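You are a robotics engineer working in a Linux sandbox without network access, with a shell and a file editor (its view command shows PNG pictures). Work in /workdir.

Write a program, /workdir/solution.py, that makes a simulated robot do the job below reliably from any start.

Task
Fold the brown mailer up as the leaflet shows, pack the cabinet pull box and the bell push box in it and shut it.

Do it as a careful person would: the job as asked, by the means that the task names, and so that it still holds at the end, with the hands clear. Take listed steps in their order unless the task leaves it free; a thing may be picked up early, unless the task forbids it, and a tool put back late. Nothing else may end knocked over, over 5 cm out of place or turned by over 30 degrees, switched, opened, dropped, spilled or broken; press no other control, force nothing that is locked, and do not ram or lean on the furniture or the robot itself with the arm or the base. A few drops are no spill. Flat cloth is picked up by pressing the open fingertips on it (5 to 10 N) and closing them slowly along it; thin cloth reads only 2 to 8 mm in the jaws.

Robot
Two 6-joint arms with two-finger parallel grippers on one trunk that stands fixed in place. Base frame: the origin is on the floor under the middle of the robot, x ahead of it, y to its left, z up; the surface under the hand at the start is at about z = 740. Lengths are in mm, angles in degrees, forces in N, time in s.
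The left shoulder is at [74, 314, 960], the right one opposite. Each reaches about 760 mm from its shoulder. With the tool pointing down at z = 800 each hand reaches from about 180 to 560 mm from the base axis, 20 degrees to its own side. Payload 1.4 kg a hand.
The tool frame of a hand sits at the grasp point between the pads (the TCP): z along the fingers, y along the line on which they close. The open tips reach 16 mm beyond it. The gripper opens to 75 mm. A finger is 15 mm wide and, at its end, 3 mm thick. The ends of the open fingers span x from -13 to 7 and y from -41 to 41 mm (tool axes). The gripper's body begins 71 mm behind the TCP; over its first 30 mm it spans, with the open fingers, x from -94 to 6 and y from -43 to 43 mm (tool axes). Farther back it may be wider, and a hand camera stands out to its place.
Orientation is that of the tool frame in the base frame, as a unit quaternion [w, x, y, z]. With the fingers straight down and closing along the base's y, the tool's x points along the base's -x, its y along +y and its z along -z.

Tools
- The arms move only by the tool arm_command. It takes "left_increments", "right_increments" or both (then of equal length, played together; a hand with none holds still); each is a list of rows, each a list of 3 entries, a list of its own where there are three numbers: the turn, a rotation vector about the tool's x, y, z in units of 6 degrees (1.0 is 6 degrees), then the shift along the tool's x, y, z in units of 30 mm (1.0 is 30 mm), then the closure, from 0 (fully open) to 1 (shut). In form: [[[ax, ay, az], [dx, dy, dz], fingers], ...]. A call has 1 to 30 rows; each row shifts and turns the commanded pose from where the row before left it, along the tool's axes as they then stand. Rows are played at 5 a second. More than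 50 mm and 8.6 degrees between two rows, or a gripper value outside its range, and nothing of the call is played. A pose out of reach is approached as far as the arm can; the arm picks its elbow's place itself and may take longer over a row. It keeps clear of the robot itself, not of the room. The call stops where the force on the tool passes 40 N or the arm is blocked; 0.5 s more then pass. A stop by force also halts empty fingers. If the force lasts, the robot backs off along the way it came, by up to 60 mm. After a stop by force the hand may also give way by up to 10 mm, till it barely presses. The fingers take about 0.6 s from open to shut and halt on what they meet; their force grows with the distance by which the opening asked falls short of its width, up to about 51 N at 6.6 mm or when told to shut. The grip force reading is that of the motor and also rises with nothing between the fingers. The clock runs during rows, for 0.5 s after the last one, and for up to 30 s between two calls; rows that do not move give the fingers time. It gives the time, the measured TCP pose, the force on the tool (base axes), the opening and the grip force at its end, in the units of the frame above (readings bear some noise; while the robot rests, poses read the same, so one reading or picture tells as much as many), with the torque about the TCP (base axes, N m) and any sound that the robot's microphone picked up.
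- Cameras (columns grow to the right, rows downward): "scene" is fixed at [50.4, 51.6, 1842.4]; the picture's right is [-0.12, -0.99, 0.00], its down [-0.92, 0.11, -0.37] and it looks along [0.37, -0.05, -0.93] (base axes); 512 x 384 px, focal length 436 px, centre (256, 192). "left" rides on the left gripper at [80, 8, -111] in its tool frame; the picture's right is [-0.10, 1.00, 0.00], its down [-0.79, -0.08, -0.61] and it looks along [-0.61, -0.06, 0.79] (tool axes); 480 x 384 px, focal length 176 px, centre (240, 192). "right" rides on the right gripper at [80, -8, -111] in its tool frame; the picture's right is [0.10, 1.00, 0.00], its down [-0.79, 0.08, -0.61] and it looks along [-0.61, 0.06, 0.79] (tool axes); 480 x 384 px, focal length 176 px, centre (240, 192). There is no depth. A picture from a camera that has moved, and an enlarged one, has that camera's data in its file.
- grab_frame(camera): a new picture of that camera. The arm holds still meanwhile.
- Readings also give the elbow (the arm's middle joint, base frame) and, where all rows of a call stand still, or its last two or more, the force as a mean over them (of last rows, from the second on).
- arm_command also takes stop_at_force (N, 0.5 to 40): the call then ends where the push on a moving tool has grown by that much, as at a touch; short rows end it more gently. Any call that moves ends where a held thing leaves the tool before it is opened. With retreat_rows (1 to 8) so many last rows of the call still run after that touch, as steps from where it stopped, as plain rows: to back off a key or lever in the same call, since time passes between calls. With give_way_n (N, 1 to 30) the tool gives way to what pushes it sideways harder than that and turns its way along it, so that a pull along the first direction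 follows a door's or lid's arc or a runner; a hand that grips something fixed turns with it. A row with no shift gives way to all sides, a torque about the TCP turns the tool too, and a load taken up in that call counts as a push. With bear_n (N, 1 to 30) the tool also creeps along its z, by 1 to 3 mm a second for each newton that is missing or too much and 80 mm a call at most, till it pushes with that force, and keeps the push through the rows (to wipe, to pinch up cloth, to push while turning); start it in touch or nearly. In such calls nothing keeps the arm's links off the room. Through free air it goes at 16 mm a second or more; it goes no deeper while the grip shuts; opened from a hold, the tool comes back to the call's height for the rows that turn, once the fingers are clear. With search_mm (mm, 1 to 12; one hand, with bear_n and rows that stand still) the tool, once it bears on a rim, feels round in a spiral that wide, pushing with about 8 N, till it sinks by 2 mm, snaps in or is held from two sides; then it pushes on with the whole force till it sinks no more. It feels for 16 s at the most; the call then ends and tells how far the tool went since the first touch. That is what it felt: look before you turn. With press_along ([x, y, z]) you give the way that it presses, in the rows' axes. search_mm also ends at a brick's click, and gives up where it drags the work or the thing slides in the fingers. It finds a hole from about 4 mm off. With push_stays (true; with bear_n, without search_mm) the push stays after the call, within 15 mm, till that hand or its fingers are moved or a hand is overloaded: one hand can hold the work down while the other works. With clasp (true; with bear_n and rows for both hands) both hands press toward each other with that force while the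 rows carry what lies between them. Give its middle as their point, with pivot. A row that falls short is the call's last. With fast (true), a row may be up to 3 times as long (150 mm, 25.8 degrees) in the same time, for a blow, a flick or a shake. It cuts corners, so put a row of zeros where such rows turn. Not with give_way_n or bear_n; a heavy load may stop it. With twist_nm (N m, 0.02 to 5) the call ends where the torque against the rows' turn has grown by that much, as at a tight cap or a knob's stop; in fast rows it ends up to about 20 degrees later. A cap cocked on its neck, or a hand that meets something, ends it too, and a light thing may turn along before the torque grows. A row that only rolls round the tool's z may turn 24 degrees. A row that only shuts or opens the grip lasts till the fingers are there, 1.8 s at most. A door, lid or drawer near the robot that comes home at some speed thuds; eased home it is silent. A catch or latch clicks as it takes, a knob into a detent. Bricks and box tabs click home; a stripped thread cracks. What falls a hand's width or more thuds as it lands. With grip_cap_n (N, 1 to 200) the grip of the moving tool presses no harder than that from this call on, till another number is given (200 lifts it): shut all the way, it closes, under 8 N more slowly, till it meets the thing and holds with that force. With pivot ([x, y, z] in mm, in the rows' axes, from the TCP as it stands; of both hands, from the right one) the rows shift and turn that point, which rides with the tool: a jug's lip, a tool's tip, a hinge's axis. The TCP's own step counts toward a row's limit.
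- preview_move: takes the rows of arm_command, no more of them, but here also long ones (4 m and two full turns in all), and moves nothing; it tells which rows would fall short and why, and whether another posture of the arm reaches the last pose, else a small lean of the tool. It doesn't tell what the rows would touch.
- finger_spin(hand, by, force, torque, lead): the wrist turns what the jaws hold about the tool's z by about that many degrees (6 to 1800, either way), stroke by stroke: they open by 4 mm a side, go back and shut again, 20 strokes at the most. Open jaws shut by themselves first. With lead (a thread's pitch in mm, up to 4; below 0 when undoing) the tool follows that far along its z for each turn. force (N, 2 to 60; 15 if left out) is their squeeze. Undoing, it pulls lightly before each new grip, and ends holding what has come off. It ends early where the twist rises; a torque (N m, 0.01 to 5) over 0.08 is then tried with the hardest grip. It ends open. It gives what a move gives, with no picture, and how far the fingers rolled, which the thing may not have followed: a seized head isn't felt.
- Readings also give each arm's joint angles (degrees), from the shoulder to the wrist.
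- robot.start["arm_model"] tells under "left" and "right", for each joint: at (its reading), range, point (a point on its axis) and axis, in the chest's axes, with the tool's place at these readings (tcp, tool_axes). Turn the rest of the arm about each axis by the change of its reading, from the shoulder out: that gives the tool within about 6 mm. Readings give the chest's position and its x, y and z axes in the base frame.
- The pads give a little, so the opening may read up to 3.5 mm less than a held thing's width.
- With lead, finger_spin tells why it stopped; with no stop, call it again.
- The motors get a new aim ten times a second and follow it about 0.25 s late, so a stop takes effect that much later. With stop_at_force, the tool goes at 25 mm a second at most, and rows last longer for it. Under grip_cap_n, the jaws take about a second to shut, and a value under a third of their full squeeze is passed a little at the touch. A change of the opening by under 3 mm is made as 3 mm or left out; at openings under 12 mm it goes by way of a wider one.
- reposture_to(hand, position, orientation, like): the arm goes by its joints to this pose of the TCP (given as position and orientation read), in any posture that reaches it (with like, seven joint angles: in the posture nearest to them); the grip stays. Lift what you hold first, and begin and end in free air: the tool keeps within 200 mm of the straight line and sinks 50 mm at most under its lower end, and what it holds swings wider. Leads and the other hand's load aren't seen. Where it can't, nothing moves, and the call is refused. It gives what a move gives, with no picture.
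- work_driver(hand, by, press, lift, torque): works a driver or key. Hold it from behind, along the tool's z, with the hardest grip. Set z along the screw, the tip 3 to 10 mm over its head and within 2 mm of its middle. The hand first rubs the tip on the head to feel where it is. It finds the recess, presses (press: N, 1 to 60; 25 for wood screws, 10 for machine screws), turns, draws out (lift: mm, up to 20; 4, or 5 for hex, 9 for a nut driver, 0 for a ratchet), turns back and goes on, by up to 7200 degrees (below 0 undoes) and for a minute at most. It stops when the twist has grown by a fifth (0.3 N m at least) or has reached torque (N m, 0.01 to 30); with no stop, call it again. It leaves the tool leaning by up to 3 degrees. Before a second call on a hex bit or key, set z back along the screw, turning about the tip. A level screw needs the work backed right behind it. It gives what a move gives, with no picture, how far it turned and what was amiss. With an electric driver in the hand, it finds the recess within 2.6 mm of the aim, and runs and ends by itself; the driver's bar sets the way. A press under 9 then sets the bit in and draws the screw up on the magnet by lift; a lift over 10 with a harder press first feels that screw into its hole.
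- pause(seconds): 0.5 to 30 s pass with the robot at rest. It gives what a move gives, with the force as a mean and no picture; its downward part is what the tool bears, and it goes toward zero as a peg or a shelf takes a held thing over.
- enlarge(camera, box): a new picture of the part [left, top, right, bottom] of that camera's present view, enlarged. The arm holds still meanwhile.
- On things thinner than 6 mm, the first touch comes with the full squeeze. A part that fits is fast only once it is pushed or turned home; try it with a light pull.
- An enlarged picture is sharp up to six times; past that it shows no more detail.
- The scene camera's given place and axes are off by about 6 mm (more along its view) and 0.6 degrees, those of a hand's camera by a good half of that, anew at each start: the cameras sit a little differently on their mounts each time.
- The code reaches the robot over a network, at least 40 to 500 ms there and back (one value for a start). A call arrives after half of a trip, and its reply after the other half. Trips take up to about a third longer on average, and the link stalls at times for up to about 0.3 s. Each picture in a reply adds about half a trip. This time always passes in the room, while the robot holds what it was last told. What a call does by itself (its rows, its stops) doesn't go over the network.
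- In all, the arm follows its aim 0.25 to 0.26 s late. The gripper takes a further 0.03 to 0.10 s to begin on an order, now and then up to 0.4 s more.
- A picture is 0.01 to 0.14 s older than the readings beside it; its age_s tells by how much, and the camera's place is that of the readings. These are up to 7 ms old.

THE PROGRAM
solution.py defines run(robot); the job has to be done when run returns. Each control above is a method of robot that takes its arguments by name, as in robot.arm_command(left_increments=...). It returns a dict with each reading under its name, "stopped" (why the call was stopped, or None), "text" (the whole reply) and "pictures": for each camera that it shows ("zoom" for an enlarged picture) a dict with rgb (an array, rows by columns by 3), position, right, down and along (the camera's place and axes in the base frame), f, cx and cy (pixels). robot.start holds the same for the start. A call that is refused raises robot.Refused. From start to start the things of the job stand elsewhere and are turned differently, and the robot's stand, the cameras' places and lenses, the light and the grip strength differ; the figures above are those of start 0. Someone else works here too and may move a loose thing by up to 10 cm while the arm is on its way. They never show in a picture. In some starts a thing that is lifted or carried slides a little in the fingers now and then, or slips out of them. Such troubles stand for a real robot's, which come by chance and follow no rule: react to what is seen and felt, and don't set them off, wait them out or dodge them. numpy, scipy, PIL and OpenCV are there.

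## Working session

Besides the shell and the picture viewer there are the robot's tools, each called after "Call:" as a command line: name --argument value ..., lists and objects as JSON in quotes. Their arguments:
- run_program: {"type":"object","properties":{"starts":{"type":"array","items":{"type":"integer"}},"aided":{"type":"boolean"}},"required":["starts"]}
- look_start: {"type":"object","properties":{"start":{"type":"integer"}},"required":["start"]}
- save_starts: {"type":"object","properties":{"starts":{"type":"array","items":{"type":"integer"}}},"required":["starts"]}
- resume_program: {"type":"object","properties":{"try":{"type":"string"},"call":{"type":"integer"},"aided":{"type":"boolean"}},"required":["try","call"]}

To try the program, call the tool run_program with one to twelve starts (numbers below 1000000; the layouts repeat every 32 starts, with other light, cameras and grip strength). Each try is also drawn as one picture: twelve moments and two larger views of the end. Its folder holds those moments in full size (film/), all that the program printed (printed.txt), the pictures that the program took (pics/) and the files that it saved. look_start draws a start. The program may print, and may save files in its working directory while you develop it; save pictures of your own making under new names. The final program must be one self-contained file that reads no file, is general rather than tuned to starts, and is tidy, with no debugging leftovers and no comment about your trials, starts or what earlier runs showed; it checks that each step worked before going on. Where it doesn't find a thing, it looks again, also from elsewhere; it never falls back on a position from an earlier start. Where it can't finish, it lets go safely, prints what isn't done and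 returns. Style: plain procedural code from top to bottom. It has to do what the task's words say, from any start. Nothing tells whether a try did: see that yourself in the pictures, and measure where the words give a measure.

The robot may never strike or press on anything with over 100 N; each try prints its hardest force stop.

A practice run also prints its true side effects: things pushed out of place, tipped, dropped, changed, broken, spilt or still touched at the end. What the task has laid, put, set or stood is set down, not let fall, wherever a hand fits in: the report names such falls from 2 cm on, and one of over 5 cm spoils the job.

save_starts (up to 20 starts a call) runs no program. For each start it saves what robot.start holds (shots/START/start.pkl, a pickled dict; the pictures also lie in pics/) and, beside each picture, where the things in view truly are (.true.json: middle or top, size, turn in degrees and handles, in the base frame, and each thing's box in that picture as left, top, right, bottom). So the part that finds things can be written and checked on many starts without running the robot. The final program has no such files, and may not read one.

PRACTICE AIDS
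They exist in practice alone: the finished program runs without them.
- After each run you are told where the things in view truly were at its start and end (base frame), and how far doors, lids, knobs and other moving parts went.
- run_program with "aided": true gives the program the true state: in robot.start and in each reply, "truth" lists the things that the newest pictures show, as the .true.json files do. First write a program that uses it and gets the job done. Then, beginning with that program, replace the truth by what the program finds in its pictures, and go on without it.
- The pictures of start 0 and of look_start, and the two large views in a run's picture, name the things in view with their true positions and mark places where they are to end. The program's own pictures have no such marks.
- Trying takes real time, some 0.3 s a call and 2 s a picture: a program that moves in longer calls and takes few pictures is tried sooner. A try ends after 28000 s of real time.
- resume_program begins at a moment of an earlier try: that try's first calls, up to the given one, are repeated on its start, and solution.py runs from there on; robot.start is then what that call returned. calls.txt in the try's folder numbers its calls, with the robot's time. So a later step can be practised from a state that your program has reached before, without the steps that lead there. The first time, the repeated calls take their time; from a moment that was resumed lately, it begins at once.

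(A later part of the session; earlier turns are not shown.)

```bash
cd /workdir; for s in 152 138 140 136; do echo "=== $s"; grep -n "fold the right ears" -m1 runs/060_start$s/trace.txt; awk '/fold the right ears/{p=1} /lift the right|UNFINISHED/{if(p){print; exit}} p' runs/060_start$s/trace.txt | cut -c1-150 | head -70; done
```

```text
=== 152
81:[fold the right ears in @301 t=705 cpu=24]
[fold the right ears in @301 t=705 cpu=24]
    . pinch l tip=-55,-64,42 err=0,1,0 F=0,-1,0 g=2 441,11,742,-89,0 back=71 front=85.4 LFE=-44 LW=-3 RFE=-44
    . lean l tip=-55,-73,43 err=0,-0,3 F=0,-1,14 g=3 440,11,744,-89,2 back=71 front=74 LFE=-44 LW=-3 RFE=-44
    . behind r tip=138,83,8 err=-0,-6,1 F=1,-1,1 g=0 440,11,744,-89,2 back=71 front=74 LFE=-43
    . ear 0 r tip=143,66,8 err=-1,-4,-6 F=6,1,-3 g=0 440,11,747,-89,1 back=71 front=77 LFE=-43 RBE=9 RFE=-45
    . ear 33 r tip=136,39,18 err=-1,-4,-1 F=-4,-1,0 g=0 442,12,746,-88,0 back=58 front=76 LFE=-42 RBE=39 RFE=-45
    . ear 66 r tip=114,34,25 err=-2,6,2 F=3,-0,-0 g=0 443,13,744,-88,2 back=52 front=73 LFE=-42 RBE=69 RFE=-44
    . ear 99 r tip=93,31,32 err=-0,4,2 F=0,-2,-0 g=0 443,13,744,-88,2 back=45 front=73 LFE=-42 RFE=-44
    . ear 132 r tip=72,42,37 err=1,1,1 F=-2,-1,-4 g=0 443,13,744,-88,2 back=30 front=73 LFE=-42 RBE=104 RFE=-44
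    . ear 165 r tip=58,67,30 err=0,4,1 F=4,0,-2 g=0 447,16,744,-86,2 back=14 front=72 LFE=-43 RBE=54 RFE=-42
    . back ear r tip=55,73,26 err=-1,3,1 F=-5,-1,2 g=0 447,16,744,-86,2 back=14 front=72 LFE=-43 RBE=54 RFE=-42
    . behind r tip=111,-114,17 err=4,-8,-1 F=-0,-0,5 g=0 447,16,744,-87,2 back=14 front=72 LFE=-43 RBE=54 RFE=-42
    . ear 0 r tip=132,-69,30 err=-3,6,3 F=-1,0,4 g=0 450,19,744,-86,1 back=15 front=74 LFE=-44 RBE=54 RFE=28
    . ear 33 r tip=126,-51,37 err=-5,2,3 F=-4,0,2 g=0 450,19,744,-86,1 back=15 front=74 LFE=-44 RBE=54 RFE=42
    . ear 66 r tip=112,-40,37 err=-3,-3,-1 F=-7,-2,2 g=0 450,19,744,-86,1 back=15 front=74 LFE=-44 RBE=54 RFE=56
    . ear 99 r tip=94,-35,38 err=0,-4,-2 F=-5,-4,2 g=0 450,19,744,-86,1 back=15 front=74 LFE=-44 RBE=54 RFE=94
    . ear 132 r tip=72,-41,36 err=0,-3,-2 F=2,-2,3 g=0 450,19,744,-86,1 back=15 front=74 LFE=-44 RBE=54 RFE=138
    . ear 165 r tip=62,-50,32 err=4,5,-1 F=7,-2,-2 g=0 450,18,744,-86,2 back=15 front=73 LFE=-44 RBE=54 RFE=163
    . front ear r tip=56,-52,34 err=0,10,3 F=8,-2,-1 g=0 450,18,744,-86,2 back=15 front=73 LFE=-45 RBE=54 RFE=172
    . lean l tip=-55,-66,39 err=0,-2,-2 F=-4,2,11 g=2 445,14,742,-87,0 back=15 front=88.1 LFE=-38 LW=-3 RBE=54 RFE=100
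look #77 0.45 445,15,-87 back=-10 front=80.3 LBE=-3 LO=-10 lid=12 RBE=36 RFE=101 RO=-9  ## TRUE 441,12,758,-86,15 d=9 LFE:-38 front:87 LO:0 RO:1 RBE:5
look #79 0.59 437,12,-87 front=94.6 LFE=166 LI=3 RBE=52 RFE=140 RI=4 RT=3 RW=-3  ## TRUE 441,12,758,-86,15 d=1 LFE:-38 RFE:99 front:87 back:17
[fold the right ears in @357 t=824 cpu=42]
    . pinch l tip=-54,-58,42 err=1,-0,1 F=-4,4,1 g=2 444,11,758,-87,15 back=17 front=79 LFE=-38 LW=-3 RBE=53 RFE=99
    . lean l tip=-71,-91,19 err=-16,-18,-22 F=4,-2,0 g=2 409,28,747,-89,3 back=19 front=79 LFE=-38 LW=-3 RBE=53 RFE=99 RO=3
    . behind r tip=146,73,4 err=2,-4,1 F=-5,-2,3 g=0 392,46,748,-89,4 back=19 front=78 LFE=-38 RBE=53 RFE=99 RO=4
    . ear 33 r tip=138,75,21 err=1,1,-3 F=5,0,-4 g=0 392,46,748,-89,4 back=19 front=78 LFE=-38 RBE=53 RFE=99 RO=4
    . ear 66 r tip=117,75,38 err=0,2,-0 F=4,0,-3 g=0 392,46,748,-89,4 back=19 front=78 LFE=-38 RBE=63 RFE=99 RO=4
    . ear 99 r tip=91,69,49 err=-3,2,3 F=2,-0,1 g=0 392,46,748,-89,4 back=20 front=78 LFE=-38 RBE=104 RFE=99 RO=4
    . ear 132 r tip=69,51,47 err=-3,7,9 F=-3,-3,1 g=0 392,47,748,-89,4 back=20 front=78 LFE=-38 RBE=127 RFE=99 RO=4
    . ear 165 r tip=60,67,30 err=3,4,1 F=-4,-3,2 g=0 392,47,748,-89,4 back=15 front=78 LFE=-38 RBE=148 RFE=99 RO=4
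    . back ear r tip=59,73,24 err=3,3,-1 F=-4,-2,3 g=0 392,47,748,-89,4 back=15 front=78 LFE=-38 RBE=158 RFE=99 RO=4
    . lean l tip=-71,-85,22 err=-16,-21,-20 F=-4,1,2 g=2 378,59,749,-89,4 back=17 front=89.3 LFE=-38 LW=-3 RFE=99 RO=3
look #82 0.53 374,61,-90 back=-8 front=86.0 LBE=-3 LFE=164 LI=6 LO=5 LT=5 lid=10 RBE=62 RFE=164 RI=4 RO=-10  ## TRUE 373,59,759,-90,17 d=5 RFE:99 LFE:
[fold the right ears in @395 t=907 cpu=50]
   glance left 134 215 [9.6 0.4]
    . pinch l tip=-55,-65,41 err=-0,-1,-1 F=4,-2,0 g=2 375,60,759,-90,16 back=19 front=70 LFE=-38 LW=-3 RFE=99
    . lean l tip=-76,-95,15 err=-21,-22,-25 F=3,-1,-0 g=2 404,30,747,-89,3 back=19 front=80 LFE=-38 LW=-3 RFE=99 RO=3
    . behind r tip=145,74,3 err=1,-2,2 F=-5,-1,3 g=0 383,52,749,-89,4 back=19 front=79 LFE=-38 RFE=99 RO=4
    . ear 33 r tip=138,79,20 err=1,2,-2 F=0,-1,-3 g=0 383,52,749,-89,4 back=19 front=79 LFE=-38 RFE=99 RO=4
    . ear 66 r tip=118,82,39 err=1,4,2 F=5,0,-3 g=0 383,52,749,-89,4 back=19 front=79 LFE=-38 RFE=99 RO=4
    . ear 99 r tip=90,76,49 err=-4,4,4 F=1,1,0 g=0 383,53,749,-89,4 back=19 front=79 LFE=-38 RBE=111 RFE=99 RO=4
    . ear 132 r tip=70,51,44 err=-2,6,6 F=-3,-3,1 g=0 383,53,749,-89,4 back=20 front=79 LFE=-38 RBE=130 RFE=99 RO=4
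    . ear 165 r tip=64,66,31 err=6,4,2 F=-5,-3,2 g=0 383,53,749,-89,4 back=19 front=79 LFE=-38 RBE=150 RFE=99 RO=4
    . back ear r tip=62,74,28 err=6,5,3 F=-4,-3,2 g=0 383,53,749,-89,4 back=18 front=78 LFE=-38 RBE=158 RFE=99 RO=4
    . lean l tip=-72,-84,22 err=-17,-21,-20 F=-4,2,1 g=2 371,67,751,-89,5 back=18 front=87.0 LFE=-38 LW=-3 RFE=99 RO=3
look #85 0.54 366,71,-90 back=-9 front=85.9 LFE=164 LI=6 LO=5 LT=6 lid=11 RBE=94 RFE=162 RI=4 RO=-11  ## TRUE 365,68,760,-90,17 d=6 RFE:99 LFE:-38 fro
[fold the left ears in @430 t=986 cpu=55]
    . pinch r tip=55,-65,42 err=-0,-1,-0 F=-2,-3,1 g=2 366,69,760,-89,17 back=20 front=70 LFE=-38 RFE=99
    . lean r tip=76,-96,14 err=21,-23,-26 F=3,2,-0 g=2 406,-14,747,-90,3 back=20 front=79 LFE=-42 LO=3 RFE=99
    . behind l tip=-155,81,-4 err=-17,9,23 F=-9,13,16 g=0 386,-39,749,-91,4 back=20 front=78 LO=3 LW=-3 RFE=99
    . ear 0 l tip=-146,79,-2 err=-3,3,4 F=5,2,3 g=0 386,-39,749,-91,4 back=20 front=78 LO=3 LW=-3 RFE=99
    . ear 33 l tip=-135,73,24 err=3,-4,3 F=3,2,-3 g=0 386,-42,749,-92,3 back=20 front=78 LBE=28 LFE=-28 LO=3 LW=-3 RFE=99
    . ear 66 l tip=-112,73,36 err=5,-4,-1 F=3,-0,-2 g=0 387,-42,749,-92,3 back=14 front=78 LBE=60 LFE=-29 LO=3 LW=-3 RFE=99
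    . ear 99 l tip=-91,72,45 err=2,-0,-0 F=4,-1,-2 g=0 387,-42,749,-92,4 back=22 front=78 LFE=-29 LO=3 LW=-3 RFE=99
    . ear 132 l tip=-71,49,43 err=1,4,5 F=-0,-0,1 g=0 387,-43,749,-92,4 back=22 front=78 LBE=115 LFE=-29 LO=3 LW=-3 RFE=99
    . ear 165 l tip=-63,66,31 err=-6,4,2 F=-5,4,3 g=0 387,-43,749,-92,4 back=14 front=77 LBE=134 LFE=-29 LO=3 LW=-3 RFE=99
    . back ear l tip=-61,75,27 err=-5,5,2 F=-4,2,3 g=0 387,-43,749,-92,4 back=14 front=77 LBE=143 LFE=-29 LO=3 LW=-3 RFE=99
    . lean r tip=76,-89,19 err=21,-26,-23 F=-4,-0,2 g=2 367,-58,750,-90,4 back=13 front=89.5 LBE=66 LFE=-35 LO=4 RFE=99
look #88 0.54 355,-64,-89 front=90.3 LBE=64 LFE=163 LI=6 LT=6 RBE=93 RFE=163 RI=5 RO=-8 RT=3  ## TRUE 359,-60,759,-89,16 d=4 LFE:-35 RFE:99 front:78 R
[fold the left ears in @470 t=1068 cpu=58]
   glance right 192 250 [8.6 0.2]
    . pinch r tip=54,-60,43 err=-1,1,1 F=1,0,1 g=2 363,-59,759,-89,16 back=18 front=74 LBE=66 LFE=-35 RFE=96
    . lean r tip=75,-94,16 err=20,-21,-24 F=4,1,1 g=2 409,-7,746,-91,2 back=18 front=79 LBE=66 LFE=-35 RFE=96
    . behind l tip=-144,72,4 err=0,-5,1 F=-2,1,3 g=0 390,-28,746,-91,3 back=18 front=79 LBE=66 LFE=-17 LO=3 LW=-3 RFE=96
    . ear 33 l tip=-137,72,21 err=0,-2,-3 F=5,1,-3 g=0 390,-28,746,-91,3 back=18 front=79 LBE=66 LFE=-17 LO=3 LW=-3 RFE=96
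    . ear 66 l tip=-118,76,40 err=-1,3,2 F=-1,1,-4 g=0 390,-28,746,-91,3 back=18 front=79 LBE=67 LFE=-17 LO=3 LW=-3 RFE=96
    . ear 99 l tip=-92,73,52 err=2,6,6 F=-5,1,2 g=0 390,-28,746,-91,3 back=18 front=79 LBE=104 LFE=-17 LO=3 LW=-3 RFE=96
    . ear 132 l tip=-76,50,38 err=-4,6,0 F=3,-1,-4 g=0 390,-28,746,-91,3 back=19 front=79 LBE=122 LFE=-17 LO=3 LW=-3 RFE=96
    . ear 165 l tip=-61,66,30 err=-3,4,0 F=-0,0,2 g=0 390,-29,746,-91,3 back=15 front=78 LBE=147 LFE=-18 LO=3 LW=-3 RFE=96
=== 138
105:[fold the right ears in @383 t=724 cpu=29]
[fold the right ears in @383 t=724 cpu=29]
    . pinch l tip=-55,-64,42 err=-0,1,0 F=-5,2,1 g=2 434,16,742,-88,0 back=71 front=85.9 LFE=-44 LW=-3 RFE=-44
    . lean l tip=-55,-72,45 err=-0,1,4 F=1,-1,14 g=3 433,16,744,-88,2 back=71 front=74 LFE=-43 LW=-3 RFE=-44
    . behind r tip=140,84,9 err=2,-5,2 F=0,-2,2 g=0 433,16,744,-88,2 back=71 front=74 LFE=-43
    . ear 0 r tip=144,68,10 err=0,-2,-3 F=6,0,-3 g=0 433,16,747,-88,1 back=71 front=77 LFE=-43 RBE=10 RFE=-45
    . ear 33 r tip=136,41,19 err=-1,-2,-0 F=-0,-0,-4 g=0 433,16,746,-88,0 back=66 front=76 LFE=-42 RBE=39 RFE=-45
    . ear 66 r tip=115,29,26 err=-2,-0,3 F=5,-2,-4 g=0 433,16,745,-88,1 back=66 front=74 LFE=-42 RBE=71 RFE=-45
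    . ear 99 r tip=94,30,33 err=1,4,3 F=-3,-1,1 g=0 433,16,744,-88,2 back=65 front=74 LFE=-42 RBE=101 RFE=-45
    . ear 132 r tip=76,47,37 err=4,6,1 F=-3,-2,1 g=0 433,16,744,-88,2 back=60 front=74 LFE=-42 RBE=131 RFE=-45
    . ear 165 r tip=59,64,28 err=2,1,-1 F=-4,-3,3 g=0 433,16,744,-88,2 back=48 front=74 LFE=-42 RBE=160 RFE=-45
    . back ear r tip=55,69,23 err=-0,-0,-2 F=-6,-3,3 g=0 434,16,744,-88,2 back=47 front=74 LFE=-42 RBE=172 RFE=-46
    . behind r tip=109,-116,18 err=2,-9,-0 F=-1,-2,5 g=0 435,17,744,-87,2 back=54 front=73 LFE=-42 RBE=98 RFE=-41
    . ear 0 r tip=133,-69,30 err=-1,6,3 F=-0,1,4 g=0 441,22,744,-85,1 back=54 front=74 LFE=-43 RBE=98 RFE=24
    . ear 33 r tip=128,-52,35 err=-3,1,1 F=-4,-0,3 g=0 441,22,744,-85,1 back=54 front=74 LFE=-43 RBE=98 RFE=39
    . ear 66 r tip=115,-42,36 err=-1,-6,-2 F=-6,-2,1 g=0 441,22,744,-85,1 back=54 front=74 LFE=-43 RBE=98 RFE=49
    . ear 99 r tip=96,-36,36 err=2,-5,-4 F=-2,-4,-3 g=0 441,22,744,-85,1 back=54 front=74 LFE=-43 RBE=98
    . ear 132 r tip=70,-39,38 err=-2,-1,0 F=2,-2,3 g=0 441,22,744,-85,1 back=54 front=74 LFE=-43 RBE=98 RFE=143
    . ear 165 r tip=57,-49,34 err=-0,6,1 F=2,-3,-1 g=0 441,22,744,-85,1 back=54 front=74 LFE=-43 RBE=98 RFE=172
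    . front ear r tip=56,-49,35 err=0,13,4 F=10,-4,0 g=0 441,22,744,-85,1 back=54 front=74 LFE=-43 RBE=98 RFE=172
    . lean l tip=-56,-64,41 err=-1,-0,-1 F=-5,3,12 g=2 437,19,742,-86,0 back=54 front=87.6 LFE=-38 LW=-3 RBE=98 RFE=100
look #92 0.80 439,12,-88 back=55 front=85.3 LFE=-38 LW=-3 RBE=98 RFE=98
[fold the left ears in @437 t=808 cpu=31]
    . pinch r tip=54,-65,41 err=-1,0,-0 F=2,2,-1 g=2 438,17,742,-87,0 back=55 front=85.5 LFE=-38 RBE=98 RFE=100
    . lean r tip=57,-68,39 err=2,6,-1 F=3,1,8 g=2 437,13,743,-90,1 back=55 front=74 LFE=-38 RBE=98 RFE=100
    . behind l tip=-139,89,1 err=-1,0,2 F=-0,1,3 g=0 437,13,743,-90,1 back=55 front=75 LFE=-38 LW=-3 RBE=98 RFE=100
    . ear 0 l tip=-144,74,4 err=0,0,-7 F=6,1,-3 g=0 437,13,743,-90,1 back=60 front=75 LBE=10 LFE=-38 LW=-3 RBE=98 RFE=100
    . ear 33 l tip=-130,33,18 err=7,-15,-6 F=1,-0,-4 g=0 435,14,746,-88,3 back=67 front=78 LBE=46 LFE=-31 LW=-3 RBE=98 RFE=100
    . ear 66 l tip=-115,33,29 err=2,-2,-1 F=-1,-0,-4 g=0 437,13,743,-89,1 back=47 front=74 LBE=69 LFE=-33 LW=-3 RBE=98 RFE=100
    . ear 99 l tip=-94,33,35 err=-1,0,-1 F=4,1,-3 g=0 437,13,743,-89,1 back=42 front=74 LFE=-34 LW=-3 RBE=98 RFE=100
    . ear 132 l tip=-72,48,41 err=0,6,5 F=-0,0,-3 g=0 440,12,743,-90,1 back=29 front=74 LBE=56 LFE=-35 LW=-3 RBE=98 RFE=100
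    . ear 165 l tip=-63,66,29 err=-5,4,-1 F=0,1,2 g=0 440,12,743,-90,1 back=36 front=74 LBE=49 LFE=-35 LW=-3 RFE=100
    . back ear l tip=-59,74,25 err=-4,5,-1 F=-4,3,2 g=0 440,12,743,-90,1 back=36 front=74 LBE=49 LW=-3 RBE=98 RFE=100
    . behind l tip=-112,-112,19 err=-2,-6,1 F=-1,0,4 g=0 440,12,743,-90,1 back=36 front=74 LBE=45 LFE=-35 RBE=98 RFE=100
    . ear 0 l tip=-136,-70,28 err=-1,5,0 F=-1,-0,3 g=0 445,9,742,-91,0 back=37 front=73 LBE=45 LFE=24 RBE=98 RFE=100
    . ear 33 l tip=-128,-55,34 err=3,-2,0 F=-4,-0,2 g=0 445,9,742,-91,0 back=37 front=73 LBE=45 LFE=39 RBE=98 RFE=100
    . ear 66 l tip=-115,-41,35 err=1,-4,-3 F=-2,0,-3 g=0 445,9,742,-91,0 back=37 front=73 LBE=45 LFE=51 RBE=98 RFE=100
    . ear 99 l tip=-95,-35,36 err=-2,-4,-4 F=-0,3,-3 g=0 445,9,742,-91,0 back=37 front=73 LBE=45 LFE=94 RBE=98 RFE=100
    . ear 132 l tip=-69,-39,38 err=3,-1,0 F=3,1,1 g=0 445,9,742,-91,0 back=37 front=73 LBE=45 LFE=142 RBE=98 RFE=100
    . ear 165 l tip=-58,-52,33 err=-1,3,0 F=7,2,-2 g=0 445,10,742,-90,0 back=37 front=73 LBE=45 LFE=172 RBE=98 RFE=100
    . front ear l tip=-54,-52,35 err=1,10,3 F=7,2,-1 g=0 445,10,742,-90,0 back=37 front=72 LBE=45 LFE=172 RBE=98 RFE=100
    . lean r tip=56,-63,39 err=1,1,-3 F=-4,-1,11 g=2 442,10,742,-90,0 back=37 front=86.8 LBE=45 LFE=100 RBE=98 RFE=100
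look #95 0.80 444,2,-91 back=38 front=87.2 LBE=46 LFE=100 LW=-4 RBE=98 RFE=99
[fold the left ears in @493 t=894 cpu=33]
    . pinch r tip=55,-62,42 err=0,1,-0 F=1,-0,3 g=2 444,10,742,-90,0 back=38 front=87.4 LBE=45 LFE=99 RBE=98 RFE=100
    . lean r tip=58,-68,40 err=3,5,-1 F=2,1,7 g=2 438,14,742,-90,0 back=38 front=73 LBE=45 LFE=99 RBE=98 RFE=100
    . behind l tip=-141,69,13 err=3,-2,1 F=1,1,2 g=0 438,14,742,-90,0 back=38 front=73 LBE=45 LFE=99 LW=-3 RBE=98 RFE=100
    . ear 33 l tip=-135,56,23 err=2,-1,-3 F=5,0,-2 g=0 438,14,742,-90,0 back=38 front=73 LBE=45 LFE=99 LW=-3 RBE=98 RFE=100
    . ear 66 l tip=-112,43,36 err=4,-3,-0 F=3,0,-3 g=0 438,13,742,-90,0 back=27 front=73 LBE=66 LFE=99 LW=-3 RBE=98 RFE=100
    . ear 99 l tip=-90,41,42 err=3,-1,-1 F=2,0,-3 g=0 438,13,742,-90,0 back=27 front=73 LBE=85 LFE=99 LW=-3 RBE=98 RFE=100
    . ear 132 l tip=-70,46,41 err=2,3,4 F=1,-1,1 g=0 439,13,742,-90,0 back=34 front=73 LBE=49 LFE=99 LW=-3 RBE=98 RFE=100
    . ear 165 l tip=-63,66,29 err=-5,3,-1 F=0,0,3 g=0 439,13,742,-90,0 back=34 front=73 LBE=49 LFE=99 LW=-3 RFE=100
    . back ear l tip=-60,74,26 err=-4,4,0 F=-5,2,4 g=0 440,13,742,-90,0 back=34 front=73 LBE=49 LFE=99 LW=-3 RFE=100
    . lean r tip=56,-63,40 err=1,1,-2 F=-5,-1,12 g=2 438,13,742,-90,0 back=34 front=86.9 LBE=48 LFE=99 RBE=98 RFE=100
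look #98 0.80 440,5,-91 back=35 front=87.9 LBE=49 LFE=99 LI=3 LW=-4 RBE=98 RFE=99
[fold the left ears in @526 t=947 cpu=35]
    . pinch r tip=56,-62,43 err=1,1,1 F=-1,-0,-0 g=2 440,13,742,-89,0 back=35 front=87.7 LBE=48 LFE=99 RBE=98 RFE=100
    . lean r tip=58,-71,39 err=3,2,-1 F=1,1,9 g=2 433,16,742,-90,0 back=36 front=74 LBE=48 LFE=99 RBE=98 RFE=100
    . behind l tip=-142,71,13 err=2,-1,2 F=0,1,3 g=0 433,16,742,-89,0 back=36 front=74 LBE=48 LFE=99 LW=-3 RBE=98 RFE=100
    . ear 33 l tip=-135,57,23 err=2,-1,-3 F=6,1,-3 g=0 433,16,742,-89,0 back=36 front=74 LBE=48 LFE=99 LW=-3 RBE=98 RFE=100
    . ear 66 l tip=-117,47,34 err=-0,-1,-4 F=4,1,-4 g=0 434,16,742,-89,0 back=27 front=74 LBE=65 LFE=99 LW=-3 RBE=98 RFE=100
    . ear 99 l tip=-88,45,45 err=5,1,3 F=-2,1,-4 g=0 435,14,742,-90,0 back=22 front=73 LFE=99 LW=-3 RBE=98 RFE=100
    . ear 132 l tip=-70,43,39 err=2,1,2 F=-4,0,1 g=0 435,14,742,-90,0 back=32 front=73 LBE=50 LFE=99 LW=-3 RBE=98 RFE=100
    . ear 165 l tip=-61,65,28 err=-3,3,-1 F=-4,2,2 g=0 435,14,742,-90,0 back=32 front=73 LBE=50 LFE=99 LW=-3 RFE=100
    . back ear l tip=-58,71,24 err=-3,2,-1 F=-5,2,2 g=0 435,14,742,-90,0 back=32 front=73 LBE=50 LFE=99 LW=-3 RBE=98 RFE=100
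    . lean r tip=57,-65,39 err=2,-1,-2 F=-5,-2,12 g=2 433,14,742,-90,0 back=32 front=87.0 LBE=47 LFE=99 RBE=98 RFE=100
look #101 0.80 434,6,-90 back=33 front=87.9 LBE=48 LFE=99 LI=3 LW=-4 RBE=98 RFE=99
[fold the left ears in @564 t=1005 cpu=37]
    . pinch r tip=54,-62,41 err=-1,1,-1 F=0,0,5 g=2 435,14,742,-90,0 back=33 front=88.0 LBE=47 LFE=99 RBE=98 RFE=100
    . lean r tip=56,-72,40 err=1,1,-1 F=0,2,10 g=2 435,14,742,-89,0 back=33 front=74 LBE=47 LFE=99 RBE=98 RFE=100
    . behind l tip=-141,70,11 err=3,-2,-0 F=-0,-0,1 g=0 435,14,742,-89,0 back=33 front=74 LBE=47 LFE=99 LW=-3 RBE=98 RFE=100
=== 140
77:[fold the right ears in @302 t=571 cpu=22]
[fold the right ears in @302 t=571 cpu=22]
   glance left 169 233 [8.6 0. ]
    . pinch l tip=-56,-65,41 err=-1,-0,-1 F=4,-3,-0 g=2 435,3,742,-90,0 back=71 front=85.4 LFE=-42 LW=-3 RFE=-40
    . lean l tip=-58,-73,42 err=-3,-0,1 F=1,-1,13 g=2 433,5,743,-90,2 back=71 front=74 LFE=-42 LW=-3 RFE=-40
    . behind r tip=137,86,9 err=-1,-3,2 F=1,-1,1 g=0 433,5,744,-90,2 back=71 front=74 LFE=-42
    . ear 0 r tip=143,69,10 err=-1,-1,-3 F=7,0,-3 g=0 433,5,746,-90,1 back=71 front=76 LFE=-42 RBE=10 RFE=-40
    . ear 33 r tip=135,41,20 err=-2,-2,1 F=4,1,-4 g=0 433,5,747,-91,1 back=70 front=76 LFE=-42 RBE=37 RFE=-39
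    . ear 66 r tip=113,28,27 err=-4,-0,4 F=4,-1,-3 g=0 434,5,747,-90,1 back=69 front=76 LFE=-42 RBE=74 RFE=-39
    . ear 99 r tip=94,32,35 err=1,6,5 F=-4,-0,2 g=0 434,5,744,-90,2 back=66 front=73 LFE=-42 RBE=102 RFE=-39
    . ear 132 r tip=76,47,38 err=4,6,2 F=-1,-1,-2 g=0 434,6,744,-90,2 back=61 front=73 LFE=-42 RBE=131 RFE=-39
    . ear 165 r tip=59,64,27 err=2,2,-3 F=0,-1,1 g=0 434,6,744,-90,2 back=46 front=73 LFE=-42 RBE=160 RFE=-39
    . back ear r tip=56,68,21 err=1,-1,-4 F=-5,-4,2 g=0 435,6,744,-90,2 back=46 front=73 LFE=-42 RBE=172 RFE=-39
    . behind r tip=112,-115,22 err=2,-10,3 F=-1,-0,5 g=0 436,7,744,-90,2 back=53 front=73 LFE=-43 RBE=98 RFE=-38
    . ear 0 r tip=135,-69,30 err=0,5,3 F=-1,-1,5 g=0 443,15,745,-88,2 back=54 front=73 LFE=-48 RBE=98 RFE=22
    . ear 33 r tip=129,-51,36 err=-3,2,2 F=-5,1,2 g=0 443,15,745,-88,2 back=54 front=73 LFE=-48 RBE=98 RFE=39
    . ear 66 r tip=115,-41,37 err=-1,-5,-1 F=-6,-2,1 g=0 443,15,745,-88,2 back=54 front=73 LFE=-48 RBE=98 RFE=49
    . ear 99 r tip=95,-35,38 err=2,-4,-2 F=-5,-4,1 g=0 443,15,744,-88,2 back=54 front=73 LFE=-48 RBE=98
    . ear 132 r tip=74,-41,35 err=2,-3,-3 F=2,-2,2 g=0 443,15,744,-88,2 back=54 front=73 LFE=-48 RBE=98 RFE=136
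    . ear 165 r tip=60,-51,32 err=2,4,-1 F=3,-4,-4 g=0 443,15,745,-88,2 back=54 front=73 LFE=-48 RBE=98 RFE=166
    . front ear r tip=54,-53,36 err=-2,9,4 F=9,-3,-0 g=0 443,15,745,-88,2 back=54 front=73 LFE=-48 RBE=98 RFE=172
    . lean l tip=-57,-66,38 err=-2,-2,-4 F=-5,1,10 g=2 435,9,742,-89,0 back=54 front=88.0 LFE=-35 LW=-3 RBE=98 RFE=100
look #80 0.82 436,16,-89 back=55 front=85.3 LFE=-35 RBE=98 RFE=97
[fold the left ears in @355 t=658 cpu=24]
    . pinch r tip=56,-64,42 err=1,1,-0 F=-3,-2,2 g=2 439,7,742,-90,0 back=55 front=85.6 LFE=-35 RBE=98 RFE=100
    . lean r tip=57,-71,40 err=2,2,0 F=2,-0,9 g=2 434,2,743,-90,1 back=55 front=74 LFE=-35 RBE=98 RFE=100
    . behind l tip=-143,90,2 err=-4,1,3 F=1,1,2 g=0 434,2,743,-90,1 back=55 front=74 LW=-3 RBE=98 RFE=100
    . ear 0 l tip=-146,73,5 err=-2,-0,-5 F=6,-0,-4 g=0 434,2,744,-90,1 back=62 front=74 LBE=11 LFE=-35 LW=-3 RBE=98 RFE=100
    . ear 33 l tip=-139,51,23 err=-2,2,-1 F=4,2,-2 g=0 433,2,750,-90,7 back=67 front=80.7 LBE=25 LFE=-32 LW=-3 RBE=98 RFE=100
    . ear 66 l tip=-116,34,30 err=0,-1,-0 F=-2,3,-4 g=0 435,0,748,-91,4 back=57 front=78 LBE=67 LFE=-34 LW=-3 RBE=98 RFE=100
    . ear 99 l tip=-95,35,36 err=-2,2,-0 F=4,0,-4 g=0 436,0,748,-91,5 back=51 front=78 LBE=97 LFE=-34 LW=-3 RBE=98 RFE=100
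    . ear 132 l tip=-76,46,37 err=-4,4,1 F=-2,3,0 g=0 439,-3,746,-92,3 back=37 front=76 LBE=114 LFE=-34 LW=-3 RBE=98 RFE=100
    . ear 165 l tip=-62,68,29 err=-4,5,0 F=-7,2,2 g=0 450,-12,743,-94,1 back=29 front=72 LBE=105 LFE=-31 LW=-3 RFE=100
    . back ear l tip=-55,69,25 err=0,-0,-0 F=-8,2,4 g=0 450,-12,743,-94,1 back=29 front=72 LBE=109 LFE=-30 LW=-3 RFE=100
    . behind l tip=-118,-108,18 err=-5,-4,-0 F=0,1,1 g=0 449,-11,743,-93,1 back=38 front=72 LBE=60 LFE=-27 RBE=98 RFE=100
    . ear 0 l tip=-135,-72,28 err=0,3,0 F=-1,1,4 g=0 449,-13,742,-94,0 back=38 front=72 LBE=60 LFE=21 RBE=98 RFE=100
    . ear 33 l tip=-129,-59,32 err=3,-6,-1 F=-5,0,3 g=0 449,-13,742,-94,0 back=38 front=72 LBE=60 LFE=34 RBE=98 RFE=100
    . ear 66 l tip=-116,-40,36 err=-0,-3,-2 F=-4,0,-2 g=0 449,-13,742,-94,0 back=38 front=72 LBE=60 LFE=48 RBE=98 RFE=100
    . ear 99 l tip=-96,-38,33 err=-3,-7,-7 F=-1,3,-3 g=0 449,-14,742,-94,0 back=38 front=72 LBE=60 RBE=98 RFE=100
    . ear 132 l tip=-67,-37,38 err=5,1,0 F=4,1,0 g=0 449,-14,742,-94,0 back=38 front=72 LBE=60 LFE=142 RBE=98 RFE=100
    . ear 165 l tip=-58,-48,34 err=-1,7,1 F=7,2,-1 g=0 449,-13,742,-93,0 back=38 front=71 LBE=60 LFE=168 RBE=98 RFE=100
    . front ear l tip=-54,-49,34 err=1,12,3 F=8,2,-0 g=0 449,-13,742,-93,0 back=38 front=71 LBE=60 LFE=172 RBE=98 RFE=100
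    . lean r tip=57,-68,40 err=2,-4,-2 F=-4,0,12 g=3 440,-9,742,-92,0 back=40 front=87.3 LBE=60 LFE=98 RBE=98 RFE=100
look #83 0.82 440,-2,-91 back=40 front=87.4 LBE=62 LFE=98 LW=-3 RBE=98 RFE=98
[fold the left ears in @409 t=747 cpu=25]
    . pinch r tip=54,-64,41 err=-1,-0,-1 F=0,0,2 g=2 440,-8,742,-92,0 back=40 front=87.4 LBE=60 LFE=98 RBE=98 RFE=100
    . lean r tip=59,-69,39 err=4,4,-1 F=2,-0,9 g=2 438,-3,742,-91,0 back=40 front=73 LBE=60 LFE=98 RBE=98 RFE=100
    . behind l tip=-149,68,14 err=-5,-3,1 F=-0,1,2 g=0 438,-3,742,-91,0 back=40 front=73 LBE=60 LFE=98 LW=-3 RBE=98 RFE=100
    . ear 33 l tip=-141,55,23 err=-4,-0,-3 F=6,1,-2 g=0 438,-3,742,-91,0 back=40 front=73 LBE=60 LFE=98 LW=-3 RBE=98 RFE=100
    . ear 66 l tip=-118,44,34 err=-1,-1,-3 F=4,0,-3 g=0 439,-4,742,-92,0 back=34 front=73 LBE=62 LFE=98 LW=-3 RBE=98 RFE=100
    . ear 99 l tip=-89,41,44 err=4,0,2 F=4,-1,-4 g=0 439,-4,742,-92,0 back=28 front=73 LFE=98 LW=-3 RBE=98 RFE=100
    . ear 132 l tip=-70,45,42 err=2,2,5 F=2,1,-1 g=0 440,-5,742,-92,0 back=28 front=73 LBE=102 LFE=98 LW=-3 RBE=98 RFE=100
    . ear 165 l tip=-63,65,31 err=-5,2,1 F=-7,4,2 g=0 451,-15,741,-94,0 back=28 front=71 LFE=98 LW=-3 lid=4 RFE=100
    . back ear l tip=-62,71,26 err=-6,2,1 F=-9,4,4 g=0 454,-18,741,-95,0 back=29 front=71 LBE=83 LFE=98 LW=-3 lid=4 RFE=100
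    . lean r tip=60,-61,40 err=5,3,-2 F=-4,-3,12 g=2 443,-10,742,-93,0 back=39 front=86.0 LBE=60 LFE=98 RBE=98 RFE=100
look #86 0.81 441,-2,-91 back=39 front=86.9 LBE=61 LFE=98 LW=-3 RBE=98 RFE=98
[fold the left ears in @441 t=800 cpu=27]
    . pinch r tip=57,-64,42 err=2,-1,0 F=4,3,-0 g=2 441,-8,742,-92,0 back=39 front=86.7 LBE=60 LFE=98 RBE=98 RFE=100
    . lean r tip=60,-74,39 err=5,-1,-1 F=0,0,8 g=2 430,2,742,-90,0 back=39 front=74 LBE=60 LFE=98 RBE=98 RFE=100
    . behind l tip=-146,70,16 err=-2,-1,3 F=0,0,2 g=0 430,2,742,-90,0 back=39 front=73 LBE=60 LFE=98 LW=-3 RBE=98 RFE=100
    . ear 33 l tip=-140,55,24 err=-3,-0,-2 F=6,1,-2 g=0 430,2,742,-90,0 back=39 front=73 LBE=60 LFE=98 LW=-3 RBE=98 RFE=100
    . ear 66 l tip=-116,45,35 err=0,-0,-1 F=5,1,-3 g=0 432,0,742,-91,0 back=32 front=73 LBE=69 LFE=98 LW=-3 RBE=98 RFE=100
    . ear 99 l tip=-90,43,45 err=3,1,3 F=3,-0,-3 g=0 434,-4,742,-91,0 back=27 front=73 LFE=98 LW=-3 RBE=98 RFE=100
    . ear 132 l tip=-70,46,43 err=2,4,6 F=2,0,-2 g=0 435,-5,742,-91,0 back=27 front=73 LBE=102 LFE=98 LW=-3 RBE=98 RFE=100
    . ear 165 l tip=-58,67,30 err=-1,5,1 F=-6,2,3 g=0 447,-20,742,-95,0 back=28 front=71 LBE=83 LFE=98 LW=-3 RBE=98 RFE=100
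    . back ear l tip=-55,69,25 err=0,-0,-0 F=-7,4,4 g=0 447,-20,742,-95,0 back=28 front=71 LBE=81 LFE=98 LW=-3 lid=3 RFE=100
    . lean r tip=63,-65,40 err=8,-1,-2 F=-4,-3,12 g=2 433,-10,742,-92,0 back=36 front=86.6 LBE=60 LFE=98 RBE=98 RFE=100
look #89 0.80 431,-2,-91 back=37 front=87.2 LBE=61 LFE=98 LI=3 LW=-3 RBE=98 RFE=98
[fold the left ears in @478 t=860 cpu=28]
    . pinch r tip=54,-63,43 err=-1,0,1 F=-1,1,-0 g=2 432,-8,742,-91,0 back=37 front=86.7 LBE=60 LFE=98 RBE=98 RFE=100
    . lean r tip=59,-74,40 err=4,-1,-0 F=-0,1,11 g=2 431,-1,742,-91,0 back=37 front=74 LBE=60 LFE=98 RBE=98 RFE=100
=== 136
81:[fold the right ears in @286 t=571 cpu=25]
[fold the right ears in @286 t=571 cpu=25]
    . pinch l tip=-55,-63,42 err=0,1,0 F=1,1,4 g=3 446,46,742,-108,0 back=70 front=85.4 LFE=-44 LW=-3 RFE=-44
    . lean l tip=-55,-72,44 err=0,1,4 F=1,0,12 g=3 445,46,744,-108,2 back=70 front=73 LFE=-44 LW=-3 RFE=-44
    . behind r tip=137,87,11 err=-1,-1,4 F=-2,-2,5 g=0 444,49,744,-107,1 back=69 front=74 LFE=-35 RFE=-41
    . ear 0 r tip=145,67,9 err=2,-3,-5 F=5,-1,-3 g=0 444,49,745,-107,1 back=69 front=75 LFE=-35 RBE=7 RFE=-41
    . ear 33 r tip=134,41,21 err=-3,-2,1 F=-4,0,2 g=0 445,49,744,-107,1 back=64 front=74 LFE=-35 RBE=16 RFE=-41
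    . ear 66 r tip=116,32,25 err=-0,3,2 F=-0,1,2 g=0 445,49,744,-107,1 back=64 front=74 LFE=-35 RBE=16 RFE=-41
    . ear 99 r tip=94,33,32 err=0,7,2 F=1,-1,0 g=0 445,49,744,-107,1 back=64 front=74 LFE=-35 RBE=16 RFE=-41
    . ear 132 r tip=75,43,34 err=3,1,-3 F=0,0,3 g=0 445,49,744,-107,1 back=64 front=74 LFE=-35 RBE=16 RFE=-42
    . ear 165 r tip=60,62,26 err=3,-0,-3 F=4,3,-2 g=0 445,49,744,-107,1 back=64 front=74 LFE=-34 RBE=16 RFE=-42
    . back ear r tip=58,68,23 err=3,-1,-3 F=-4,-2,3 g=0 445,49,744,-107,1 back=62 front=74 LFE=-34 RBE=16 RFE=-42
    . behind r tip=111,-114,20 err=4,-7,2 F=-1,-1,4 g=0 445,49,744,-107,1 back=62 front=74 LFE=-34 RBE=16 RFE=-42
    . ear 0 r tip=135,-70,29 err=-0,5,2 F=1,0,3 g=0 450,51,743,-106,1 back=62 front=74 LFE=-36 RBE=16 RFE=24
    . ear 33 r tip=132,-50,34 err=1,3,1 F=-1,-0,3 g=0 450,51,743,-106,1 back=62 front=74 LFE=-36 RBE=16 RFE=39
    . ear 66 r tip=118,-38,37 err=2,-1,-2 F=-5,-1,2 g=0 450,51,743,-106,1 back=62 front=74 LFE=-36 RBE=16 RFE=52
    . ear 99 r tip=97,-34,37 err=4,-3,-3 F=-2,-3,-2 g=0 450,51,743,-106,1 back=62 front=74 LFE=-36 RBE=16 RFE=82
    . ear 132 r tip=73,-36,37 err=1,2,-1 F=-3,-3,2 g=0 450,51,743,-106,1 back=62 front=74 LFE=-36 RBE=16 RFE=133
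    . ear 165 r tip=59,-52,33 err=1,3,-0 F=1,-2,2 g=0 450,51,743,-106,1 back=62 front=74 LFE=-36 RBE=16 RFE=172
    . front ear r tip=55,-52,32 err=-0,9,1 F=4,-2,2 g=0 450,51,743,-106,1 back=62 front=74 LFE=-36 RBE=16 RFE=172
    . lean l tip=-56,-65,40 err=-1,-1,-2 F=-3,2,12 g=3 447,50,742,-106,0 back=62 front=87.2 LFE=-35 LW=-3 RBE=16 RFE=98
look #75 0.71 445,60,-105 back=63 front=85.8 LFE=-35 LW=-3 RBE=16 RFE=98 RI=3
[fold the right ears in @340 t=665 cpu=29]
    . pinch l tip=-56,-64,41 err=-1,0,-1 F=-6,3,1 g=2 452,47,742,-107,0 back=62 front=85.6 LFE=-35 LW=-3 RBE=16 RFE=98
    . lean l tip=-57,-71,41 err=-2,2,1 F=1,-1,10 g=2 441,42,743,-108,1 back=62 front=74 LFE=-32 LW=-3 RBE=16 RFE=98
    . behind r tip=145,71,9 err=2,-5,-1 F=-4,-2,3 g=0 441,42,743,-108,1 back=62 front=74 LFE=-32 RBE=17 RFE=98
    . ear 33 r tip=139,46,19 err=2,0,-3 F=4,0,-4 g=0 441,42,743,-108,1 back=64 front=74 LFE=-32 RBE=40 RFE=98
    . ear 66 r tip=113,31,28 err=-4,-1,1 F=-4,-1,1 g=0 441,42,743,-108,1 back=65 front=74 LFE=-32 RBE=80 RFE=98
    . ear 99 r tip=92,34,37 err=-2,5,4 F=2,1,-3 g=0 441,42,743,-108,1 back=65 front=74 LFE=-32 RBE=106 RFE=98
    . ear 132 r tip=75,48,36 err=4,6,-1 F=0,-1,2 g=0 441,42,743,-108,1 back=60 front=74 LFE=-32 RBE=132 RFE=98
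    . ear 165 r tip=63,64,25 err=6,2,-4 F=2,2,-1 g=0 441,42,743,-108,1 back=54 front=74 LFE=-32 RBE=162 RFE=98
    . back ear r tip=58,70,22 err=2,0,-3 F=-5,-2,2 g=0 442,42,743,-108,1 back=53 front=74 LFE=-32 RBE=172 RFE=98
    . lean l tip=-54,-66,39 err=1,-3,-3 F=-4,1,11 g=2 438,42,742,-108,0 back=54 front=87.3 LFE=-35 LW=-3 RBE=99 RFE=98
look #78 0.73 433,55,-106 back=55 front=86.1 LFE=-35 LW=-3 RBE=99 RFE=98 RI=3
[fold the left ears in @375 t=726 cpu=31]
    . pinch r tip=55,-63,42 err=0,1,0 F=-2,-1,0 g=2 438,42,742,-108,0 back=54 front=86.1 LFE=-35 RBE=99 RFE=98
    . lean r tip=56,-74,39 err=1,-1,-1 F=1,1,9 g=2 432,0,743,-91,1 back=55 front=75 LFE=-35 RBE=99 RFE=98
    . behind l tip=-139,89,-0 err=-1,-1,1 F=1,1,2 g=0 433,0,743,-91,1 back=55 front=74 LW=-3 RBE=99 RFE=98
    . ear 0 l tip=-143,74,5 err=1,1,-5 F=6,1,-4 g=0 433,0,743,-91,1 back=62 front=74 LBE=9 LFE=-35 LW=-3 RBE=99 RFE=98
    . ear 33 l tip=-133,44,25 err=5,-5,1 F=5,1,-3 g=0 432,-1,749,-91,5 back=70 front=80 LBE=33 LFE=-35 LW=-3 RBE=99 RFE=98
    . ear 66 l tip=-113,39,33 err=4,3,2 F=-2,1,0 g=0 433,-1,743,-91,1 back=70 front=74 LBE=71 LFE=-35 LW=-3 RBE=99 RFE=98
    . ear 99 l tip=-89,36,42 err=4,3,5 F=4,1,-3 g=0 433,-1,743,-91,1 back=69 front=74 LBE=108 LFE=-36 LW=-3 RBE=99 RFE=98
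    . ear 132 l tip=-69,47,43 err=3,5,7 F=-0,-0,2 g=0 434,-1,743,-92,1 back=58 front=74 LBE=135 LFE=-36 LW=-3 RBE=99 RFE=98
    . ear 165 l tip=-62,66,31 err=-4,3,2 F=-4,2,3 g=0 434,-2,743,-92,1 back=58 front=74 LBE=169 LFE=-36 LW=-3 RBE=99 RFE=98
    . back ear l tip=-58,73,30 err=-2,3,5 F=-7,4,5 g=0 437,-4,743,-93,1 back=57 front=73 LBE=172 LW=-3 RBE=99 RFE=98
    . behind l tip=-117,-114,19 err=-4,-9,1 F=-1,1,4 g=0 437,-5,743,-93,1 back=57 front=73 LBE=98 LFE=-33 RBE=99 RFE=98
    . ear 0 l tip=-134,-71,29 err=1,3,1 F=-1,1,3 g=0 441,-12,742,-94,0 back=58 front=72 LBE=97 LFE=25 RBE=99 RFE=98
    . ear 33 l tip=-130,-55,33 err=1,-2,-1 F=-4,1,2 g=0 441,-12,742,-94,0 back=58 front=72 LBE=97 LFE=38 RBE=99 RFE=98
    . ear 66 l tip=-116,-43,35 err=0,-6,-3 F=-5,1,3 g=0 441,-12,742,-94,0 back=58 front=72 LBE=97 LFE=48 RBE=99 RFE=98
    . ear 99 l tip=-93,-34,38 err=1,-3,-2 F=-1,2,-2 g=0 441,-12,742,-94,0 back=58 front=72 LBE=97 RBE=99 RFE=98
    . ear 132 l tip=-68,-40,37 err=4,-2,-1 F=2,1,2 g=0 441,-12,742,-94,0 back=58 front=72 LBE=97 LFE=140 RBE=99 RFE=98
    . ear 165 l tip=-59,-52,32 err=-2,3,-1 F=6,2,-1 g=0 441,-12,742,-94,0 back=58 front=72 LBE=97 LFE=167 RBE=99 RFE=98
    . front ear l tip=-59,-51,32 err=-3,10,1 F=7,4,0 g=0 441,-12,742,-94,0 back=58 front=72 LBE=97 LFE=166 RBE=99 RFE=98
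    . lean r tip=60,-66,39 err=5,-2,-3 F=-4,-3,12 g=2 435,-10,742,-93,0 back=58 front=87.0 LBE=97 LFE=95 RBE=99 RFE=98
look #81 0.82 430,1,-90 back=59 front=87.7 LBE=97 LFE=94 LW=-3 RBE=100 RFE=98
[lift the right side @428 t=816 cpu=33]
```

```bash
cd /workdir; grep -n "def fold_ear" -A32 dev/job_056.py | head -40; for f in runs/056_start*/trace.txt; do echo "== $f"; awk '/\. behind/{n++; p=($0 ~ /tip=-?[0-9]+,[0-9]+/)} p&&/\. (behind|ear |back ear)/{print} /back ear/{p=0}' $f | sed -E 's/ F=[^ ]+ g=[0-9]+//; s/ (LFE|RFE|LW|RW)=-?[0-9]+//g' | cut -c5-120 | grep -v "ear 132\|ear 165"; done
```

```text
489:def fold_ear(hand, wall):
490-    """Sweeps an ear round till it lies against its wall, so that it springs back square."""
491-    back, turned = wall == 'back', 0.7 * (-90 - yaw_of(world[hand]))
492-
493-    def spot(e, reach=40, up=0):
494-        if back:
495-            stands, height = np.interp(e, [-20, 25, 90, 135, 175], [folds[wall], 77, 77, 65, 54]), np.interp(e, [0, 90], [34, 25])
496-            R = slant(*(np.interp(e, [40, 130], v) for v in ([160, 120 + turned], [45, 50], [90, 107])))
497-        else:
498-            stands, height = folds[wall], -30
499-            R = slant(np.interp(e, [-20, 40], [170, 150]) + turned, 60, np.interp(e, [-20, 60], [20, 90]))
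500-        F = panel_frames({wall: stands, f'right {wall} ear': e})[f'right {wall} ear']
501-        return at(hand, R, apply(F, [94.9 + reach, np.sign(height) * HALF_Y + height, -5]) + up * UP), own(hand, F[:3, 2])
502-    rests = folds[f'{hand} {wall} ear']
503-    first = min(30, rests) - 22
504-    approach(hand, spot(first, 75, 30)[0] if back else spot(first, 45, 80)[0], 1, check=False)
505-    move({hand: spot(first)[0]}, step=15)
506-    show(hand, 'behind')
507-    for e in range(33 * int(first > -15), 166, 33):
508-        force = (2.6 if back else 1.6) * (e > rests + 20)
509-        move({hand: [spot(e - 16)[0], spot(e)[0]]}, step=10, turn=5, push={hand: spot(e)[1] * force})
510-        settle(hand, within=7, tries=2, most=4)
511-        show(hand, f'ear {e}')
512-    move({hand: spot(175)[0]}, step=5, rest=10)
513-    show(hand, wall + ' ear')
514-    arms[hand]['trim'] = np.zeros(6)
515-    move({hand: [spot(130)[0], spot(100)[0], spot(70)[0]]}, step=12, push={hand: 0 * UP})
516-    move({hand: spot(70, 40, 70)[0]}, step=20)
517-    folds[f'{hand} {wall} ear'] = 92
518-
519-
520-def open_ears(hand):
521-    return [wall for wall in ('back', 'front') if folds[f'{hand} {wall} ear'] < 80]
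--
524:def fold_ears(hand):
525-    holder, walls = OTHER[hand], open_ears(hand)
526-    take_front(holder, world[hand])
527-    lean_front(holder, 74)
528-    for wall in walls:
529-        fold_ear(hand, wall)
== runs/056_start1/trace.txt
. behind r tip=131,89,25 err=1,-2,-0 423,17,744,-89,2 back=70 front=73
. ear 0 r tip=135,76,26 err=0,-0,-6 423,17,746,-89,0 back=76 front=75 RBE=9
. ear 33 r tip=130,47,30 err=-1,-5,-4 423,17,748,-89,2 front=77 RBE=28
. ear 66 r tip=114,37,36 err=-2,3,2 424,17,744,-89,2 back=70 front=73 RBE=74
. ear 99 r tip=93,30,36 err=-1,1,2 424,18,744,-89,2 back=67 front=73 RBE=104
. back ear r tip=57,70,25 err=1,1,-0 424,18,744,-89,2 back=48 front=73 RBE=172
. behind l tip=-132,98,22 err=-2,1,5 424,19,743,-87,1 back=58 front=74 RBE=99
. ear 0 l tip=-135,81,26 err=0,1,-3 424,19,744,-87,2 back=72 front=76 LBE=8 RBE=99
. ear 33 l tip=-128,46,34 err=4,-6,0 424,19,746,-87,3 front=78 LBE=34 RBE=99
. ear 66 l tip=-113,35,36 err=3,1,1 424,19,743,-87,1 back=77 front=74 LBE=71 RBE=99
. ear 99 l tip=-90,33,39 err=4,4,5 424,19,743,-87,1 back=71 front=74 LBE=104 RBE=99
. back ear l tip=-60,73,25 err=-4,3,-1 425,19,743,-87,1 back=48 front=74 LBE=172 RBE=99
== runs/056_start19/trace.txt
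. behind r tip=133,90,31 err=3,-2,6 435,45,744,-107,2 back=70 front=74
. ear 0 r tip=137,79,35 err=2,3,4 435,45,744,-107,1 back=72 front=75 RBE=9
. ear 33 r tip=129,49,38 err=-2,-2,4 435,45,747,-107,2 front=77 RBE=23
. ear 66 r tip=113,44,44 err=-3,10,10 435,45,750,-107,4 back=98 front=80 RBE=32 RO=-3
. ear 99 r tip=99,42,37 err=5,13,2 430,54,742,-106,0 back=94 front=78 RBE=46
. back ear r tip=62,73,21 err=6,3,-4 441,70,742,-100,0 front=77 RBE=65
. behind r tip=138,69,33 err=3,-1,0 432,57,743,-107,1 back=71 front=74 RBE=36
. ear 33 r tip=133,51,30 err=2,-0,-4 432,57,743,-107,1 back=71 front=74 RBE=37
. ear 66 r tip=114,35,35 err=-2,1,1 432,57,743,-107,1 back=71 front=74 RBE=75
. ear 99 r tip=92,35,39 err=-2,6,4 433,57,743,-107,1 back=67 front=74 RBE=107
. back ear r tip=57,72,24 err=1,3,-1 435,58,743,-107,1 back=46 front=73 RBE=172
. behind l tip=-131,97,16 err=-2,-2,1 430,11,743,-89,1 back=58 front=75 LBE=3 RBE=99
. ear 0 l tip=-135,81,25 err=-0,-0,-3 430,11,744,-89,2 back=72 front=76 LBE=8 RBE=99
. ear 33 l tip=-129,48,34 err=3,-4,0 429,11,748,-89,5 front=79 LBE=28 RBE=99
. ear 66 l tip=-113,34,34 err=3,-0,-0 430,10,743,-89,1 back=73 front=75 LBE=78 RBE=99
. ear 99 l tip=-91,33,39 err=3,4,4 431,10,743,-90,1 back=69 front=74 LBE=107 RBE=99
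. back ear l tip=-60,73,27 err=-5,4,2 431,10,743,-90,1 back=50 front=74 LBE=172 RBE=99
== runs/056_start2/trace.txt
. behind r tip=130,88,28 err=0,-3,2 421,8,744,-90,2 back=71 front=73
. ear 0 r tip=134,75,31 err=-0,-0,-1 421,8,748,-90,2 back=78 front=77 RBE=7
. ear 33 r tip=128,48,36 err=-3,-3,2 421,8,751,-90,6 back=86 front=80 RBE=25
. ear 66 r tip=111,36,37 err=-4,2,2 421,8,744,-90,2 back=72 front=73 RBE=76
. ear 99 r tip=93,32,38 err=-1,3,3 422,8,744,-90,2 back=67 front=73 RBE=103
. back ear r tip=57,68,23 err=2,-2,-2 422,9,744,-90,2 back=48 front=73 RBE=168
. behind l tip=-133,96,17 err=-3,-1,1 423,10,743,-88,1 back=59 front=75 LBE=3 RBE=96
. ear 0 l tip=-136,78,24 err=-1,-2,-5 423,10,745,-88,3 back=73 front=77 LBE=9 RBE=96
. ear 33 l tip=-129,46,35 err=2,-6,1 423,10,748,-88,5 back=85 front=80 LBE=35 RBE=96
. ear 66 l tip=-114,34,36 err=2,0,2 423,10,743,-88,1 back=74 front=75 LBE=73 RBE=96
. ear 99 l tip=-92,35,41 err=1,6,6 423,10,743,-88,1 back=69 front=74 LBE=103 RBE=96
. back ear l tip=-57,69,24 err=-1,-0,-1 424,10,743,-88,1 back=50 front=74 LBE=169 RBE=96
== runs/056_start30/trace.txt
. behind r tip=130,93,37 err=1,1,12 424,9,744,-90,2 back=70 front=74
. ear 0 r tip=135,80,35 err=-0,3,4 424,9,744,-90,2 back=77 front=74 RBE=9
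. ear 33 r tip=127,48,38 err=-4,-4,4 424,9,748,-90,3 front=79 RBE=31
. ear 66 r tip=114,36,39 err=-2,2,4 424,9,744,-90,2 back=76 front=74 RBE=71
. ear 99 r tip=95,34,39 err=1,4,4 424,9,744,-90,2 back=68 front=74 RBE=99
. back ear r tip=57,68,22 err=1,-2,-3 424,9,744,-90,2 back=50 front=74 RBE=171
. behind l tip=-131,97,19 err=-1,-1,3 424,10,743,-88,1 back=58 front=75 LBE=3 RBE=98
. ear 0 l tip=-134,81,22 err=1,-0,-6 424,10,744,-88,1 back=72 front=76 LBE=8 RBE=98
. ear 33 l tip=-128,46,36 err=4,-5,2 424,10,748,-88,5 back=85 front=80 LBE=33 RBE=98
. ear 66 l tip=-113,37,37 err=2,3,2 424,10,743,-88,1 back=77 front=75 LBE=71 RBE=98
. ear 99 l tip=-92,34,40 err=2,5,5 426,9,743,-89,1 back=68 front=74 LBE=103 RBE=98
. back ear l tip=-59,72,25 err=-3,2,0 426,8,743,-89,1 back=50 front=74 LBE=172 RBE=98
```

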